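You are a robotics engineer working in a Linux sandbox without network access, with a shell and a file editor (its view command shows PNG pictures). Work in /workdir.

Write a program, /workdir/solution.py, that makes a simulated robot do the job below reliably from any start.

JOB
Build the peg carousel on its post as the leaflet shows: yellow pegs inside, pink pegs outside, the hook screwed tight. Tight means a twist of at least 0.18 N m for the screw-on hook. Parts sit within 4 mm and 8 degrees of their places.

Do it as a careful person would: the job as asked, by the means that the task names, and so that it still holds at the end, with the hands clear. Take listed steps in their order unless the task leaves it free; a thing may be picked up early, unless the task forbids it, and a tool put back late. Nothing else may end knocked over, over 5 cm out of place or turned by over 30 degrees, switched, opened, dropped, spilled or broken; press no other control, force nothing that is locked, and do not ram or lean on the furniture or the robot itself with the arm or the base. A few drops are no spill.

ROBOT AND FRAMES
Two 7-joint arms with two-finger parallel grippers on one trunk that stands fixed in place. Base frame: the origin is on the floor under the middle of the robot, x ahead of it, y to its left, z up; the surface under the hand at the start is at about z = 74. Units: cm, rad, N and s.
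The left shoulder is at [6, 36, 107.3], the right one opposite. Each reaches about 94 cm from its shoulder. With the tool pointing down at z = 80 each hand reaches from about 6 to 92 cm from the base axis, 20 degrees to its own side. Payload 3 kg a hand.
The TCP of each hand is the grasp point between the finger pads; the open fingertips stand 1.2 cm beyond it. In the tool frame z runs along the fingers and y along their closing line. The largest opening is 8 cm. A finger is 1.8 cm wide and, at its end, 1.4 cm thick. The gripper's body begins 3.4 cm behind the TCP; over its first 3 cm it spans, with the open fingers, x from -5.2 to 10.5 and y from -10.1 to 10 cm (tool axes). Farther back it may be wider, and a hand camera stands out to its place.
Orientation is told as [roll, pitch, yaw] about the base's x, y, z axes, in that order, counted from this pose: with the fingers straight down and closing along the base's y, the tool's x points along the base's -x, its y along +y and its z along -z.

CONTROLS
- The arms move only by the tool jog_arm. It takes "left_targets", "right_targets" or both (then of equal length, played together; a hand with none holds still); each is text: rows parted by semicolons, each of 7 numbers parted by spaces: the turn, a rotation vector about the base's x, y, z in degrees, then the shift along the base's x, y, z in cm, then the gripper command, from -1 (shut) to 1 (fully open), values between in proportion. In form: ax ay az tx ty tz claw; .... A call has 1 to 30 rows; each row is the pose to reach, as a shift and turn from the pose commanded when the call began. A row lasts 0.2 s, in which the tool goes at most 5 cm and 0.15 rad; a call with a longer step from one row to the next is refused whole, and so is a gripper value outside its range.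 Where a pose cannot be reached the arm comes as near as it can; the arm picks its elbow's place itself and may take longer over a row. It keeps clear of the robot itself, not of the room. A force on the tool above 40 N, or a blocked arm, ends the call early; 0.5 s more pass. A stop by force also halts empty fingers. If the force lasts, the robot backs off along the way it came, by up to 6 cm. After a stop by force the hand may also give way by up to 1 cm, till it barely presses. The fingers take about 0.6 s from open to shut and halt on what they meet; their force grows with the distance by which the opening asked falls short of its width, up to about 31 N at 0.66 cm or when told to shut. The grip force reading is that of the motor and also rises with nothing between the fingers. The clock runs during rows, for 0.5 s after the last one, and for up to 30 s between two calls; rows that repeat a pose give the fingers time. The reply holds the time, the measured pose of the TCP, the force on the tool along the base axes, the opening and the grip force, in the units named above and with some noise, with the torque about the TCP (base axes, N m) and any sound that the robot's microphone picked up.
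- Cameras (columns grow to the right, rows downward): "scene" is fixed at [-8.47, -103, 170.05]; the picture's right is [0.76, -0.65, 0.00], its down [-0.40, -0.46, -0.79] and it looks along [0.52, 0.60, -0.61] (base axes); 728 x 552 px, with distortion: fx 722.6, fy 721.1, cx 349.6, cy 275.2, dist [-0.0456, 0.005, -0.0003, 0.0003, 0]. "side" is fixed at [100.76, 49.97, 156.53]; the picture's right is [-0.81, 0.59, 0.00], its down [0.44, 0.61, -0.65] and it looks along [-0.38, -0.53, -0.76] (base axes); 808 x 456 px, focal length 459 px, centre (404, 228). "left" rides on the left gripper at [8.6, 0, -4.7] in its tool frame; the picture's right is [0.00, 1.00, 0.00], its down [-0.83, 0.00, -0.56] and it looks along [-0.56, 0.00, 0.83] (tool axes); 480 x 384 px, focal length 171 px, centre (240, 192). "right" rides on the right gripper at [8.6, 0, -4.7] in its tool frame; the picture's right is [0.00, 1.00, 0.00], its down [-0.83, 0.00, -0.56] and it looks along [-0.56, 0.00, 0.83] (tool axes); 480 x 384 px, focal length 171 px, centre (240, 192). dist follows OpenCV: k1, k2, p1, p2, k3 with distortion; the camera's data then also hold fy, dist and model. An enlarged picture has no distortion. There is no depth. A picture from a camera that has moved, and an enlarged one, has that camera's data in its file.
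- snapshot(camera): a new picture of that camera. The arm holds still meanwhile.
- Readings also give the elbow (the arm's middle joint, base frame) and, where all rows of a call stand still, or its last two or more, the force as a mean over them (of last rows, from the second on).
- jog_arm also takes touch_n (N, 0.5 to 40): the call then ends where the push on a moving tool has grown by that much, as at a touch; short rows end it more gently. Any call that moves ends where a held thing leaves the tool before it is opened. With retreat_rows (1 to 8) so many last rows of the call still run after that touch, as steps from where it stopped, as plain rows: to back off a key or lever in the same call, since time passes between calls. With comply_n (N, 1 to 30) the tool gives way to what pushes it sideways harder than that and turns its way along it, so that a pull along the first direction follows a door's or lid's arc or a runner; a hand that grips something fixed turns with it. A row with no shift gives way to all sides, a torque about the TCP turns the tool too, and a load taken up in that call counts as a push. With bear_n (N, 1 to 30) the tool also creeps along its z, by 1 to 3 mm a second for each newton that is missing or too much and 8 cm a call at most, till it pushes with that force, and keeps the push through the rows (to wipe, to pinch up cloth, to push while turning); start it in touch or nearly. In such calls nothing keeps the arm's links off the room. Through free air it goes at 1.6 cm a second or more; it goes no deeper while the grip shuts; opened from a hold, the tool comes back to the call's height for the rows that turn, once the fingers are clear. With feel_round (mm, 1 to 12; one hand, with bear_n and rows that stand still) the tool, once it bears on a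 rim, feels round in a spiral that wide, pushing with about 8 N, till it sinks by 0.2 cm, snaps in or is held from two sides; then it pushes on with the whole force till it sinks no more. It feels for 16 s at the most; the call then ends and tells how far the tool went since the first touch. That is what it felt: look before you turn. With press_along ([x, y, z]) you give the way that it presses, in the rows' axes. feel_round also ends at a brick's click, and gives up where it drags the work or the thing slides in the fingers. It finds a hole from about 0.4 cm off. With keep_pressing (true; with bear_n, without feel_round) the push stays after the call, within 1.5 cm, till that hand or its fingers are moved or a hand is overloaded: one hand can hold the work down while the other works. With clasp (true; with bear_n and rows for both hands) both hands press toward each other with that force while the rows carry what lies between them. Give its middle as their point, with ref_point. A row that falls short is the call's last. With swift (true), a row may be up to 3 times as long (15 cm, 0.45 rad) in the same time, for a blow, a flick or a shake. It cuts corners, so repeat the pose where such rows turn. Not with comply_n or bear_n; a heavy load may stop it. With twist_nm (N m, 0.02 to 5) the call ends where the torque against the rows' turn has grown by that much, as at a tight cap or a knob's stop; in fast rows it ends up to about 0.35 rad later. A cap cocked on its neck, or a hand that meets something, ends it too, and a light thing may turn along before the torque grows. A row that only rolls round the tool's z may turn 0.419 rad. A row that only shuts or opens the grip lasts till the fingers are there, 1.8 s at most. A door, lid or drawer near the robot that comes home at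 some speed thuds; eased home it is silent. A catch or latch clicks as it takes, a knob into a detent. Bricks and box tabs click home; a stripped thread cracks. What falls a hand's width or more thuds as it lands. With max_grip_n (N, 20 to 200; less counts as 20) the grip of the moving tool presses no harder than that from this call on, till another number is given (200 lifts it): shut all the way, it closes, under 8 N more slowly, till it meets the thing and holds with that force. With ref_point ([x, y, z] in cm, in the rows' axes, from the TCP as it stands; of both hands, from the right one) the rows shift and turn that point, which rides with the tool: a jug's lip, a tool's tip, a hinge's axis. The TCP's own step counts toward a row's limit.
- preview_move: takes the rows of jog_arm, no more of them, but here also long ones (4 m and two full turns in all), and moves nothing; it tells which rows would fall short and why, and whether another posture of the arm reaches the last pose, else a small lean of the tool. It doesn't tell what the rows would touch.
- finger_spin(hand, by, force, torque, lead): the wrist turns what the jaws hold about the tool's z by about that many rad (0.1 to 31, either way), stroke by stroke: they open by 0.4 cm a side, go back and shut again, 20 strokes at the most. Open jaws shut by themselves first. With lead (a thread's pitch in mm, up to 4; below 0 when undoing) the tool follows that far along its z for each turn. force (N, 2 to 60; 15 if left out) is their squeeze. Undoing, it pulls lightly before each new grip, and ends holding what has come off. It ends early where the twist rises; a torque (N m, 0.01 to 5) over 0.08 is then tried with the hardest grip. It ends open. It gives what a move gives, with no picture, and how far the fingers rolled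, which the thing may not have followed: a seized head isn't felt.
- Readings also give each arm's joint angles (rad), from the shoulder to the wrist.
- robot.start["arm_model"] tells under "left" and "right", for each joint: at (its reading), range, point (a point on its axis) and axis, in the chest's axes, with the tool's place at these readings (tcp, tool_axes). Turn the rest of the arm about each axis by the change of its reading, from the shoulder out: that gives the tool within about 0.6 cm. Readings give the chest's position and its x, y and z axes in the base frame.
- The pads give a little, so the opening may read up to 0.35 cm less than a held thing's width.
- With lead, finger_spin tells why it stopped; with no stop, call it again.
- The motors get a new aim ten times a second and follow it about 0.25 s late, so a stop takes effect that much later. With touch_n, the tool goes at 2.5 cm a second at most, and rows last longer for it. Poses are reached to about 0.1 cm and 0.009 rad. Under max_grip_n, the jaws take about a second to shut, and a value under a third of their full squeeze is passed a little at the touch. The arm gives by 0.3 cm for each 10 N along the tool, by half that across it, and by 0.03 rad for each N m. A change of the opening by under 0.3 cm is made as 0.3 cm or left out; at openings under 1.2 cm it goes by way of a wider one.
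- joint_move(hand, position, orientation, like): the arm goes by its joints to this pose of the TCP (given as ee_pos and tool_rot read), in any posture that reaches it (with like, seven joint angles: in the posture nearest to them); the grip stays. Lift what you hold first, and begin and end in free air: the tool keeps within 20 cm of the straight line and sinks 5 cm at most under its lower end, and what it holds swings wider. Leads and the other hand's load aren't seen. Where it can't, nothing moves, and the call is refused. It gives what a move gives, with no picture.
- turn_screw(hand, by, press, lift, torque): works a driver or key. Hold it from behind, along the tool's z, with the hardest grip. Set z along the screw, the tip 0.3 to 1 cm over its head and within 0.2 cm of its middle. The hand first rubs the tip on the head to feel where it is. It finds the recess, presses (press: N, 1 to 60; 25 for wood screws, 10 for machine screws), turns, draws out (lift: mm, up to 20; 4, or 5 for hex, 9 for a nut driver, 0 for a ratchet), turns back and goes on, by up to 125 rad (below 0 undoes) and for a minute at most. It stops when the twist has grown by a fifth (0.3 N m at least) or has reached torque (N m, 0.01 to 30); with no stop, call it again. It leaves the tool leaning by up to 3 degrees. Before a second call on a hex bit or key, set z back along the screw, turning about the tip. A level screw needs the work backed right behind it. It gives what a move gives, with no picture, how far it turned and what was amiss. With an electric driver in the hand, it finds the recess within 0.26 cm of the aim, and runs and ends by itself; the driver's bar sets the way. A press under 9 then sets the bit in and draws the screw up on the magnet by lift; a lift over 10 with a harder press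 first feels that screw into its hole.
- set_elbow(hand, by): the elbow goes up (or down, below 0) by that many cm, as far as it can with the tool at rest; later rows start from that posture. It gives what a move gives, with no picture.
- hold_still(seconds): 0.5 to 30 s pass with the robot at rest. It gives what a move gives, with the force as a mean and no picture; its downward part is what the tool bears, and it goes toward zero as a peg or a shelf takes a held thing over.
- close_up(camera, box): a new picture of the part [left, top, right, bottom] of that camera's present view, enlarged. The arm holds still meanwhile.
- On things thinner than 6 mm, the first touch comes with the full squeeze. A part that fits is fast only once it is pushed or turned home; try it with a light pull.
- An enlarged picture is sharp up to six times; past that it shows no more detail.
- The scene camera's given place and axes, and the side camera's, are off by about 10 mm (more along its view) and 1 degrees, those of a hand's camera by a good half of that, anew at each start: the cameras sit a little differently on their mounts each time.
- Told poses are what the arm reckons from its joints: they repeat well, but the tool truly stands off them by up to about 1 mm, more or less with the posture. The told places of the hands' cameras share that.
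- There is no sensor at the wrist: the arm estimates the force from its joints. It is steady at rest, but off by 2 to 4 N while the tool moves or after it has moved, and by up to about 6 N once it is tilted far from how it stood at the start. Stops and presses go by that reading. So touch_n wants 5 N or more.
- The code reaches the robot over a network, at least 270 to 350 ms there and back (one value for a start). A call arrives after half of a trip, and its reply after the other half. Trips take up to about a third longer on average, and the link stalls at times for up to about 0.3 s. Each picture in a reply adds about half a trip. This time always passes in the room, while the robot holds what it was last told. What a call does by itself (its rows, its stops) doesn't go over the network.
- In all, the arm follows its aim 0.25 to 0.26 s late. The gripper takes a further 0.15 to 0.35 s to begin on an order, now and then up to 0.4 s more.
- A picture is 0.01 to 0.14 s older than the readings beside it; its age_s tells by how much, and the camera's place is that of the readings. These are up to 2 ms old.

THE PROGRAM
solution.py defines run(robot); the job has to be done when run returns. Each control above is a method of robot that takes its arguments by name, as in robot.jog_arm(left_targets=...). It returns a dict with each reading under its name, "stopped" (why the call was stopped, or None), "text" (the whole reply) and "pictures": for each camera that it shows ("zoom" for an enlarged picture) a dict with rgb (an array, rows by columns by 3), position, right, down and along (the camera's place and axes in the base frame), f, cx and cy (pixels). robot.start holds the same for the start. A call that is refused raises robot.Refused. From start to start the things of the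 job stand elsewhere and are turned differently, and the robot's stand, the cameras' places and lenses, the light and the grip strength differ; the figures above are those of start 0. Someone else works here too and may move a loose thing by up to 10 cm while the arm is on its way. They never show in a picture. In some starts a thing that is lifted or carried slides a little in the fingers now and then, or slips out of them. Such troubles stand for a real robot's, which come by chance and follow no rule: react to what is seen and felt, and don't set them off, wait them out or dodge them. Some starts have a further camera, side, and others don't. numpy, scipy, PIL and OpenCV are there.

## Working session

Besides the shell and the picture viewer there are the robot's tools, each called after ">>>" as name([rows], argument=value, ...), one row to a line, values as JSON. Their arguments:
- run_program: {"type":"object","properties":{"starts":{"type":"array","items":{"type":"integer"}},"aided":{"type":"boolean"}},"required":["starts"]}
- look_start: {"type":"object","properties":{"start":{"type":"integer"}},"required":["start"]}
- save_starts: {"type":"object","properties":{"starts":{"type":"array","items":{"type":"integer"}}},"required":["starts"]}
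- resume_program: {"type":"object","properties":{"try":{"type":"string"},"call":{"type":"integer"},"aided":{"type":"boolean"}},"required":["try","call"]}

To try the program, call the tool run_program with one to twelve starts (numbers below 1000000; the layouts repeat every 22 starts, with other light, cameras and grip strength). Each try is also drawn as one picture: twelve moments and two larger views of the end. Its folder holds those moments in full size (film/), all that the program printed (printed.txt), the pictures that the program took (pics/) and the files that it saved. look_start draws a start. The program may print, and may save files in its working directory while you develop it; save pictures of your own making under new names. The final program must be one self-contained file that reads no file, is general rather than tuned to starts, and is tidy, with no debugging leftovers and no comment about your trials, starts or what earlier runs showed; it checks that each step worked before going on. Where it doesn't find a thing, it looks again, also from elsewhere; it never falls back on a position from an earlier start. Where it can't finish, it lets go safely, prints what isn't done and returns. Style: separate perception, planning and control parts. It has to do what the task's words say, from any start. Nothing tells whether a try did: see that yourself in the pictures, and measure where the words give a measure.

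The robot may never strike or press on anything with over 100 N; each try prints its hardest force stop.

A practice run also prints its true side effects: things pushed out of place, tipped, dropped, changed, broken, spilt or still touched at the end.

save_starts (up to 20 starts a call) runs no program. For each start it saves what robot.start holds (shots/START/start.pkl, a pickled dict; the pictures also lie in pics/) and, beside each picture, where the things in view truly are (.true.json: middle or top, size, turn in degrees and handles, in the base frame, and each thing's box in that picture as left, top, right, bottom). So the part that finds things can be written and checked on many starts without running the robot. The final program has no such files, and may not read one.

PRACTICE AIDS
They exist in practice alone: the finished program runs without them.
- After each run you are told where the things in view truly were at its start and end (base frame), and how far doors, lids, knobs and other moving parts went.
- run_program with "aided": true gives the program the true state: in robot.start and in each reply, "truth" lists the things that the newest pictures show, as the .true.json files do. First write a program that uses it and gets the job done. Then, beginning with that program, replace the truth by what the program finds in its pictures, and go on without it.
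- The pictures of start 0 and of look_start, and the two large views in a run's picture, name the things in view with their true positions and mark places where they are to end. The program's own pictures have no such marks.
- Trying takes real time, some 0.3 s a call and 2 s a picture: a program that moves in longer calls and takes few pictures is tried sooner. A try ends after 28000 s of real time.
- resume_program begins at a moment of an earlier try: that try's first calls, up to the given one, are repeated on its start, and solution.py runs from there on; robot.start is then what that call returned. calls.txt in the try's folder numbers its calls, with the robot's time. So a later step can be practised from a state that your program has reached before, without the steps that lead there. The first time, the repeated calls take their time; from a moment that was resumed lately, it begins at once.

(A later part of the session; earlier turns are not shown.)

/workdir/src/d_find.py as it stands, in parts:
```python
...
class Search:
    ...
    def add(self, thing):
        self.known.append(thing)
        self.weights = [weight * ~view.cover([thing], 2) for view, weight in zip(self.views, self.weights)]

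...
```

```bash
cd /workdir; sed -n 281,543p src/i_skills.py
```

```text
    def lower_and_let_go(self):
        """Takes the held part straight down till it meets something, and leaves it there."""
        hand, part = self.hold.hand, self.carried()
        self.rig.glide(hand, shifted(self.rig.tool(hand), Z * (TABLE - part.skin()[:, 2].min())), touch_n=6)
        self.mishaps.append((hand, self.rig.tool(hand)))
        self.let_go(Z * 12)
        self.forget(part)

    def hand_over(self, other, at):
        rig, hold, part = self.rig, self.hold, self.hold.part
        back, opening = pose(-Z * STAND_OFF), min(other.site.width + LET_GO, MAX_OPENING)
        self.go_to_work(hold.hand, at @ hold.grip)
        self.travel(other.hand, at @ other.grip @ back, opening)
        if not self.see_hold([rig.view(hand, self.carried().middle, part.shape.radius + 2) for hand in HANDS]):
            return
        target = (spun(part.at, at) if other.site.closing is None else part.at) @ other.grip
        rig.glide(other.hand, target @ back, target @ pose(-Z * 2.5))
        there = rig.glide(other.hand, target, touch_n=8)
        if not there or abs(rig.shut(other.hand) - other.site.width + 0.1) > 0.4:
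            rig.set_opening(other.hand, opening)
            rig.glide(other.hand, target @ back)
            self.feel_hold()
            raise self.mishap(other.hand, target, f"the {other.hand} hand didn't get hold of the {part.kind}")
        self.let_go(-STAND_OFF * rig.tool(hold.hand)[:3, 2])
        self.hold, part.state = Hold(other.hand, part, other.site, inverse(part.at) @ rig.tool(other.hand)), "held"
        rig.glide(other.hand, rig.tool(other.hand) @ back)
        self.see_hold()

    # Mounting

    def aim(self, seat):
        """Hovers the part over its place by pictures that show both. Gives the tool's last pose, unless the part has slid."""
        rig, hold, part = self.rig, self.hold, self.hold.part
        lift, tool = Z * (FITTINGS[part.kind].entry + HOVER), seat.tool
        for _ in range(4):
            goal = seat.carrier.at @ seat.place
            view = rig.view(hold.hand, (self.carried().middle + goal[:3, 3] - Z * 2) / 2, part.shape.radius + 4.5)
            if not self.see_hold([view]):
                return None
            self.scene.see_carrier(seat.carrier, [view], part)
            goal = seat.carrier.at @ seat.place
            tool = (spun(goal, part.at) if part.shape.rolls else goal) @ hold.grip
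            far, angle = gap(shifted(tool, lift), rig.tool(hold.hand))
            rig.glide(hold.hand, shifted(tool, lift))
            if far < 0.3 and angle < 0.04:
                break
        return tool

    def mount(self, seat):
        rig, hand, part = self.rig, self.hold.hand, self.hold.part
        fitting = FITTINGS[part.kind]
        hover = shifted(seat.tool, Z * (fitting.entry + HOVER))
        self.go_to_work(hand, shifted(hover, Z * 0.7))
        tool = self.aim(seat)
        if tool is None:
            return
        rig.glide(hand, shifted(tool, -Z * 0.2), touch_n=fitting.push)
        if not self.gets_on(seat):
            rig.glide(hand, shifted(rig.tool(hand), Z * (hover[2, 3] - rig.tool(hand)[2, 3])))
            raise self.mishap(hand, seat.tool, f"the {part.kind} doesn't go on")
        if part.shape is HOOK:
            self.stroke(hand, STROKE, bear_n=4)
        self.let_go(Z * 5)
        self.check_mounted(part, seat.carrier, seat.place, rig.view(hand, part.middle, part.shape.radius + 2))

    def height_over(self, seat):
        """How far the held part is over its place; an arm is looked at, since it may have swung in the fingers."""
        self.feel_hold()
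        if self.hold.part.shape is ARM:
            self.view_hold()
        return self.carried().at[2, 3] - (seat.carrier.at @ seat.place)[2, 3]

    def gets_on(self, seat):
        """Feels round for the part's place if need be. Tells whether the part is on, if not quite home where it is an arm."""
        rig, hand, part = self.rig, self.hold.hand, self.hold.part
        fitting = FITTINGS[part.kind]
        if self.height_over(seat) < 0.35:
            return True
        if angle_between(part.at[:3, 2], Z) < 0.2:
            rig.jog(hand, rig.rows(hand, [rig.tool(hand)] * 2), bear_n=fitting.push, feel_round=4, press_along=[0, 0, -1])
        return self.height_over(seat) < (fitting.entry - 1 if part.shape is ARM else 0.35)

    def press_home(self, part, goal):
        """Presses the part down if it has stuck on the way to its place, and then gives a picture of it."""
        rig, (x, y, height) = self.rig, part.at[:3, 3] - goal[:3, 3]
        stuck = part.shape is not HOOK and np.hypot(x, y) < 0.7 and 0.2 < height < FITTINGS[part.kind].entry - 0.5
        press = self.planner().press(part, goal) if stuck else None
        if press is None:
            return None
        hand, tool = press
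        self.go_to_work(hand, shifted(tool, Z * (height + 3)))
        rig.shut(hand)
        rig.glide(hand, tool, touch_n=15)
        rig.glide(hand, shifted(tool, Z * 6))
        rig.set_opening(hand, SCREW_OPENING)
        return rig.view(hand, part.middle, part.shape.radius + 2)

    def check_mounted(self, part, carrier, place, view):
        """By this picture, or else by one from elsewhere. A part that can't be got home is looked for anew."""
        def shows_it_home(view):
            if view and part.shape is PEG:
                self.scene.see_carrier(carrier, [view], part)
            return view and self.scene.sits_home(part, carrier, place, [view])

        if not (shows_it_home(view) or shows_it_home(self.close_look(part, 0, part.shape.radius + 2, [view.blockers[0].at]))
                or shows_it_home(self.press_home(part, carrier.at @ place))):
            self.forget(part)
            raise Trouble(f"the {part.kind} isn't seen in its place")
        part.state = "mounted"

    def arm_views(self):
        """Goes round the carousel, and gives each of its arms with an enlarged picture of it."""
        unseen, earlier = self.scene.of("arm", "mounted"), []
        while unseen and len(earlier) < 7:
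            holes = [apply(arm.at, [(x, 0, ARM_SOCKET_TOP) for x in ARM_HOLES.values()]) for arm in unseen]
            hand, whole = self.look_out(HANDS, np.vstack(holes), np.ones(2 * len(holes)), earlier)
            for arm, places in list(zip(unseen, holes)):
                if made_out(whole, places, self.scene.things).min() > 0.5 - 0.06 * len(earlier):
                    unseen.remove(arm)
                    yield arm, self.rig.view(hand, arm.middle, 8)
        if unseen:
            raise Trouble("not all arms of the carousel can be seen")

    def inspect(self):
        """Sees how the arms stand now that the hook holds them, and that the pegs so far hang in them."""
        scene, doubtful = self.scene, []
        hub = scene.the("hub")
        for arm, view in self.arm_views():
            arm.at = level = pose((*arm.at[:2, 3], hub.at[2, 3] + HUB_DECK), frame(hub.at[:3, 2], arm.at[:3, 0]))
            if not scene.see_arm(arm, [view]):
                doubtful.append((arm, hub, inverse(hub.at) @ level, view))
            for kind in ("yellow peg", "pink peg"):
                place = FITTINGS[kind].places[0]
                doubtful += [(peg, arm, place, view) for peg in scene.of(kind, "mounted")
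                             if gap(peg.at, arm.at @ place)[0] < 2.5 and not scene.sits_home(peg, arm, place, [view])]
        for doubt in doubtful:
            self.check_mounted(*doubt)

    # Screwing

    def round_post(self, hand, angle, swing, lead=0.0):
        """Poses that turn the tool clockwise about the hub's axis, and sink it by `lead` for each whole turn."""
        axis, tool = self.scene.the("hub").at[:3, 3], self.rig.tool(hand)
        angles = np.linspace(0, angle, 2 + int(abs(angle) / swing))[1:]
        return [shifted(twisted(tool, np.r_[0, 0, 0, -Z * a], axis), -Z * lead * a / (2 * np.pi)) for a in angles]

    def stroke(self, hand, angle, swing=0.13, **options):
        rows = self.rig.rows(hand, self.round_post(hand, angle, swing, HOOK_PITCH))
        self.rig.jog(hand, rows, **options)

    def see_hook(self, hand):
        hook = self.scene.the("hook")
        if not self.scene.see_on_stud(hook, [self.rig.view(hand, hook.middle, 6)]):
            self.forget(hook)
            raise Trouble("the hook isn't seen in its place")

    def reach_for_hook(self):
        """Puts the open fingers round the top of the mounted hook. Gives the hand."""
        rig, hook = self.rig, self.scene.the("hook")
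        options = self.planner().screwing_grips(hook)
        if not options:
            raise Trouble("no hand can turn the hook")
        hand, tool = options[0]
        self.go_to_work(hand, shifted(tool, Z * 5), SCREW_OPENING)
        self.see_hook(hand)
        tools = [at for _, at in self.planner().screwing_grips(hook, [hand]) if gap(at, tool)[1] < 1]
        tool = tools[0] if tools else tool
        rig.glide(hand, shifted(tool, Z * 5))
        if not rig.glide(hand, tool, touch_n=8):
            rig.glide(hand, shifted(tool, Z * 5))
            raise self.mishap(hand, tool, "the fingers met the hook")
        return hand

    def leave_hook(self, hand):
        self.rig.set_opening(hand, SCREW_OPENING)
        self.rig.glide(hand, shifted(self.rig.tool(hand), Z * 6))
        self.see_hook(hand)

    def grip_ring(self, hand):
        if not 0.4 < self.rig.shut(hand) < 1.5:
            self.leave_hook(hand)
            raise Trouble("the fingers missed the hook's ring")

    def twist_held(self, hand):
        """How much the twist on the wrist drops as the fingers open; the reading's drift is the same both times."""
        held = self.rig.twist(hand)
        self.rig.set_opening(hand, 2.5)
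        return held - self.rig.twist(hand)

    def turn_hook(self, hand, twists):
        """One stroke, in small steps where the twist is up. Notes the twists felt, and tells whether the hook is tight."""
        rig, hook = self.rig, self.scene.the("hook")
        left = min(STROKE, rig.chains[hand].roll_left(rig.joints(hand)) - 0.45)
        while left > 0.03:
            self.grip_ring(hand)
            before, asked = rig.tool(hand), min(0.05 if twists[-1] > 0.1 else STROKE / 2, left)
            self.stroke(hand, asked, 0.06, twist_nm=0.22)
            left -= max(-rotvec(rig.tool(hand)[:3, :3] @ before[:3, :3].T)[2], 0.01) if rig.stopped else asked
            hook.at = rig.tool(hand) @ inverse(before) @ hook.at
            twists.append(self.twist_held(hand))
            if twists[-1] > TIGHT and twists[-2] > 0.6 * TIGHT:
                return True
        return False

    def screw_hook(self):
        """Turns the hook half a turn at a time till it is well tight, and sees that it has come down on the arms."""
        rig, hand, twists = self.rig, self.reach_for_hook(), [0.0]
        for _ in range(12):
            tight = self.turn_hook(hand, twists)
            if tight:
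                break
            rig.set_opening(hand, SCREW_OPENING)
            if not rig.glide(hand, *self.round_post(hand, -STROKE, 0.5)):
                break
        self.leave_hook(hand)
        if not tight or self.scene.the("hook").at[2, 3] - self.scene.the("hub").at[2, 3] > HUB_SHOULDER + 0.35:
            raise Trouble("the hook isn't screwed down")

    # Truing up

    def turn_carousel(self, angle):
        """By the hook, clockwise, within the play that the hub has on the post."""
        hand = self.reach_for_hook()
        self.grip_ring(hand)
        self.stroke(hand, angle, 0.02)
        self.scene.turn_mounted(-angle)
        self.leave_hook(hand)

    def centre_hub(self):
        """Checks the carousel, and sets it in the middle of its play on the post."""
        self.inspect()
        for tolerance in (0.01, 0.017):
            twist = self.scene.twist_on_post()
            if abs(twist) < tolerance:
                break
            self.turn_carousel(np.clip(twist, -0.06, 0.06))
            self.inspect()

    def straighten(self, arm):
        """Swings an arm straight on its pin: the jaws close in on its end, just short of a grip."""
        rig, straddle = self.rig, self.planner().straddle(arm)
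        if straddle:
            hand, tool = straddle
            self.go_to_work(hand, shifted(tool, Z * 5), STRADDLE_OPENING)
            if rig.glide(hand, tool, touch_n=8):
                for opening in (ARM_WIDTH + 1.2, ARM_WIDTH + 0.1, STRADDLE_OPENING):
                    rig.set_opening(hand, opening)
            rig.glide(hand, shifted(tool, Z * 5))

    def true_up(self):
        """Checks the finished carousel, and sets its hub and its arms in the middle of their play."""
        scene = self.scene
        self.centre_hub()
        for tolerance in (0.18, 0.25, 0.3):
            crooked = [arm for arm in scene.of("arm", "mounted") if abs(scene.aside(arm)) > tolerance]
            if not crooked:
                return
            for arm in crooked:
                self.straighten(arm)
            self.inspect()
        if max(abs(scene.aside(arm)) for arm in scene.of("arm", "mounted")) > 0.35:
            raise Trouble("the carousel's arms aren't straight")
```

```bash
cd /workdir; mkdir -p backup/src_m; cp src/*.py backup/src_m/; awk 'length>120{print FILENAME":"FNR": "length}' src/*.py | tr '\n' ' '; cat dev/sub.py; cat dev/trace.py
```

```text
src/a_geometry.py:248: 125 src/b_shapes.py:43: 128 src/b_shapes.py:63: 124 src/b_shapes.py:73: 127 src/b_shapes.py:92: 122 src/b_shapes.py:107: 128 src/c_fit.py:65: 126 src/c_fit.py:132: 126 src/c_fit.py:133: 121 src/c_fit.py:230: 127 src/c_fit.py:264: 131 src/c_fit.py:280: 127 src/c_fit.py:297: 123 src/c_fit.py:344: 123 src/c_fit.py:369: 137 src/d_find.py:67: 135 src/d_find.py:72: 132 src/d_find.py:77: 126 src/d_find.py:79: 122 src/d_find.py:106: 124 src/d_find.py:108: 128 src/d_find.py:117: 122 src/d_find.py:138: 124 src/d_find.py:184: 127 src/d_find.py:268: 122 src/d_find.py:277: 131 src/d_find.py:294: 129 src/d_find.py:305: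 122 src/d_find.py:320: 123 src/d_find.py:366: 121 src/d_find.py:413: 122 src/d_find.py:420: 123 src/d_find.py:422: 129 src/d_find.py:460: 122 src/d_find.py:464: 128 src/d_find.py:521: 121 src/e_kinematics.py:56: 130 src/e_kinematics.py:64: 124 src/e_kinematics.py:161: 123 src/e_kinematics.py:163: 121 src/f_room.py:41: 124 src/f_room.py:84: 129 src/f_room.py:93: 123 src/f_room.py:166: 123 src/f_room.py:177: 121 src/g_plan.py:355: 123 src/g_plan.py:398: 136 src/g_plan.py:441: 123 src/g_plan.py:456: 125 src/g_plan.py:492: 123 src/g_plan.py:499: 129 src/g_plan.py:505: 130 src/g_plan.py:559: 130 src/g_plan.py:579: 129 src/g_plan.py:614: 121 src/g_plan.py:629: 122 src/g_plan.py:663: 121 src/g_plan.py:764: 126 src/g_plan.py:774: 124 src/i_skills.py:77: 121 src/i_skills.py:184: 122 src/i_skills.py:313: 126 src/i_skills.py:355: 126 src/i_skills.py:361: 122 src/i_skills.py:386: 124 src/i_skills.py:472: 123 src/j_job.py:80: 122 src/j_job.py:102: 121 src/j_job.py:122: 121 def sub(f,a,b,n=1):
    f='/workdir/src/'+f; s=open(f).read(); assert s.count(a)>=1,(f,a); assert n!=1 or s.count(a)==1,(f,a,s.count(a)); open(f,'w').write(s.replace(a,b))
def between(f,a,b,new):
    f='/workdir/src/'+f; s=open(f).read(); assert s.count(a)==1,(f,a,s.count(a)); i=s.index(a); j=len(s) if b is None else s.index(b,i+1); open(f,'w').write(s[:i]+new+s[j:])
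# dev wrapper: logs the skills' calls, and dumps the state before each move
import functools,traceback,copy
np.set_printoptions(precision=2,suppress=True,linewidth=200); LOG=[]; T0=time.time()
def log(*a):
    line=' '.join(str(x) for x in a); LOG.append(line); open('log.txt','a').write(line+'\n')
CALLS=[0]
class Counted:
    def __init__(s,r): s._r=r; s.start=r.start; s.Refused=r.Refused
    def __getattr__(s,n):
        f=getattr(s._r,n)
        def g(**k):
            CALLS[0]+=1; r=f(**k)
            if r.get('stopped'): log('      #%d stop'%CALLS[0],n,r['stopped'][:130],*[(np.round(r[h+'_ee_pos'],1).tolist(),np.round(r[h+'_wrist_force']).tolist()) for h in HANDS if h+'_targets' in k])
            if n=='set_elbow': log('      elbow',k['hand'],round(k['by'],1),np.round(r[k['hand']+'_elbow']).tolist(),np.round(r[k['hand']+'_joint angles'],1).tolist())
            if n=='preview_move' and 'short' in r['text']: log('      preview',r['text'][:260])
            for key in r:
                if 'sound' in key or 'hear' in key: log('      sound',r[key])
            return r
        return g
def brief(x):
    if isinstance(x,Pick): return '%s %s site%s %s tilt%.0f open%.1f cost%.2f'%(x.hold.hand,x.hold.part.kind,x.hold.site.point,x.tool[:3,3],np.degrees(angle_between(x.tool[:3,2],-Z)),x.opening,x.cost)
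    if isinstance(x,Push): return '%s %s %s from %s by %s tilt%.0f cost%.2f'%(x.hand,x.part.kind,x.part.middle,x.tool[:3,3],x.stroke,np.degrees(angle_between(x.tool[:3,2],-Z)),x.cost)
    if isinstance(x,Seat): return 'on %s %s tilt%.0f cost%.2f'%(x.carrier.kind,x.tool[:3,3],np.degrees(angle_between(x.tool[:3,2],-Z)),x.cost)
    if isinstance(x,Thing): return '%s %s'%(x.kind,x.middle)
    if isinstance(x,Hold): return 'to %s %s'%(x.hand,x.grip[:3,3])
    if isinstance(x,np.ndarray) and x.shape==(4,4): return str(x[:3,3])
    return str(x)[:40]
def traced(cls,name):
    f=getattr(cls,name)
    def g(self,*a,**k):
        log('#%d t%.0f r%.0f'%(CALLS[0],self.rig.reading['t'],time.time()-T0),name,*[brief(x) for x in a])
        try: return f(self,*a,**k)
        except Trouble as e: log('   !!',e); raise
    setattr(cls,name,g)
for _n in ('survey','search','pick','push','put_down','hand_over','mount','screw_hook','inspect','turn_carousel','straighten','press_home','look_again'): traced(Worker,_n)
_locate=locate; DETAIL=[False]
def locate(thing,views,*a,**k):
    b=thing.at; r=_locate(thing,views,*a,**k)
    if sys._getframe(1).f_code.co_name in('refit','see_in_hand') and sys._getframe(2).f_code.co_name!='fitted': log('      #%d %s %s agree %.2f moved %s tilt %.1f turn %.1f'%(CALLS[0],sys._getframe(1).f_code.co_name,thing.kind,r,thing.at[:3,3]-b[:3,3],np.degrees(angle_between(thing.at[:3,2],b[:3,2])),np.degrees(gap(thing.at,b)[1])))
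    return r
_idf=Scene.identify
def _idf2(self,p,v):
    b=p.at; r=_idf(self,p,v); log('      #%d identify %s %s agree %.2f at %s axis %s moved %s'%(CALLS[0],p.kind,r,edge_agreement(p,[v],near(p,self.present(),20)),p.middle,p.at[:3,2],p.at[:3,3]-b[:3,3])); return r
Scene.identify=_idf2
_tw=Worker.twist_held
def _twist(self,h):
    o=self.rig.opening(h); r=_tw(self,h); log('      twist %.2f yaw %.0f z %.2f open %.2f'%(r,np.degrees(self.rig.reading[h+'_tool_rot'][2]),self.rig.tool(h)[2,3],o)); return r
Worker.twist_held=_twist
_shut=Rig.shut
def _shut2(self,h):
    r=_shut(self,h)
    if sys._getframe(1).f_code.co_name!='grip_ring': log('      shut %.2f force %.1f'%(r,self.reading[h+'_finger_force']),self.force(h))
    return r
Rig.shut=_shut2
def freeze(job):
    w=job.worker; S=w.scene
    return dict(call=CALLS[0],things=[(t.kind,t.at.copy(),t.state) for t in S.things],table=S.table and (S.table.low,S.table.high),cams={h:(c.correction,c.grey) for h,c in w.rig.cameras.items()},claws=dict(w.rig.claws),
      hold=w.hold and (w.hold.hand,S.things.index(w.hold.part),SITES[w.hold.part.shape].index(w.hold.site),w.hold.grip.copy(),w.hold.unsure),flags={k:getattr(job,k) for k in('surveyed','tight','trued','checked','purpose')},last=w.last_seen,
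      reading={k:v for k,v in w.rig.reading.items() if k!='pictures'})
def thaw(job,d):
    w=job.worker; S=w.scene
    S.things=[Thing(k,kinds()[k].shape,at.copy(),kinds()[k].colour,state=st) for k,at,st in d['things']]
    S.table=Table.__new__(Table); S.table.low,S.table.high=d['table']
    for h,(c,g) in d['cams'].items(): w.rig.cameras[h].correction,w.rig.cameras[h].grey=c,g
    w.rig.claws=dict(d['claws']); w.last_seen=d['last']; job.__dict__.update(d['flags'])
    if d['hold']: h,i,s,g,u=d['hold']; p=S.things[i]; w.hold=Hold(h,p,SITES[p.shape][s],g,u)
STATES=[]
_nm=Job.next_move
class Halt(BaseException): pass
STOP=[lambda job:False]
def _next(self):
    STATES.append(freeze(self)); pickle.dump(STATES,open('states.pkl','wb'))
    if STOP[0](self): raise Halt
    try: return _nm(self)
    except (Trouble,Halt): raise
    except Exception: log('   !! BUG',traceback.format_exc()[-700:]); raise
Job.next_move=_next
def states(run): return pickle.load(open(_g.glob('/workdir/runs/%s*/states.pkl'%run)[0],'rb'))
def dev_run(robot,resume=None):
    if resume: robot.start['pictures']=Fake(0).start['pictures']
    job=Job(Counted(robot))
    if resume: d=[s for s in states(resume[0]) if s['call']==resume[1]][-1]; thaw(job,d); CALLS[0]=d['call']
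    try: job.do(); job.wind_up()
    except Halt: pass
    except Exception: print(traceback.format_exc()[-900:])
    STATES.append(freeze(job)); pickle.dump(STATES,open('states.pkl','wb'))
    print('undone',job.undone()[:2],'real %.0f s'%(time.time()-T0))
    return job
_ins=Worker.inspect
def _ins2(self):
    _ins(self); log('      aside',[round(float(self.scene.aside(a)),2) for a in self.scene.of('arm','mounted')])
Worker.inspect=_ins2
```

```bash
cd /workdir; cat > dev/unused.py <<'E'
import ast,re,glob,collections
src=''.join(open(f).read() for f in sorted(glob.glob('src/*.py')))
t=ast.parse(src)
words=collections.Counter(re.findall(r'[A-Za-z_]\w*',re.sub(r'""".*?"""','',src,flags=re.S)))
for n in ast.walk(t):
    if isinstance(n,(ast.FunctionDef,ast.ClassDef)) and words[n.name]<2 and not n.name.startswith('__'): print('def',n.name)
    if isinstance(n,ast.Name) and isinstance(n.ctx,ast.Store) and words[n.id]<2: print('name',n.id)
    if isinstance(n,ast.Attribute) and isinstance(n.ctx,ast.Store) and words[n.attr]<2: print('attr',n.attr)
    if isinstance(n,(ast.Import,ast.ImportFrom)):
        for a in n.names:
            if words[a.asname or a.name]<2: print('import',a.name)
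loads={n.attr for n in ast.walk(t) if isinstance(n,ast.Attribute) and isinstance(n.ctx,ast.Load)}
for c in ast.walk(t):
    if isinstance(c,ast.ClassDef):
        for n in c.body:
            if isinstance(n,ast.FunctionDef) and not n.name.startswith('__') and n.name not in loads: print('method',c.name,n.name)
            if isinstance(n,ast.AnnAssign) and n.target.id not in loads: print('field',c.name,n.target.id)
for f in ast.walk(t):
    if isinstance(f,ast.FunctionDef):
        st={n.id for n in ast.walk(f) if isinstance(n,ast.Name) and isinstance(n.ctx,ast.Store)}|{a.arg for a in f.args.args}
        ld={n.id for n in ast.walk(f) if isinstance(n,ast.Name) and isinstance(n.ctx,ast.Load)}
        u=st-ld-{'_','self'}
        if u: print('local',f.name,u)
import builtins
defined=set(dir(builtins))
for n in ast.walk(t):
    if isinstance(n,(ast.FunctionDef,ast.ClassDef)): defined.add(n.name)
    if isinstance(n,ast.Name) and isinstance(n.ctx,ast.Store): defined.add(n.id)
    if isinstance(n,ast.arg): defined.add(n.arg)
    if isinstance(n,(ast.Import,ast.ImportFrom)): defined|={a.asname or a.name for a in n.names}
    if isinstance(n,ast.ExceptHandler) and n.name: defined.add(n.name)
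print('undefined',{n.id for n in ast.walk(t) if isinstance(n,ast.Name)}-defined)
E
python dev/unused.py
```

```text
def run
def force
field Edges index
method Rig force
undefined set()
```

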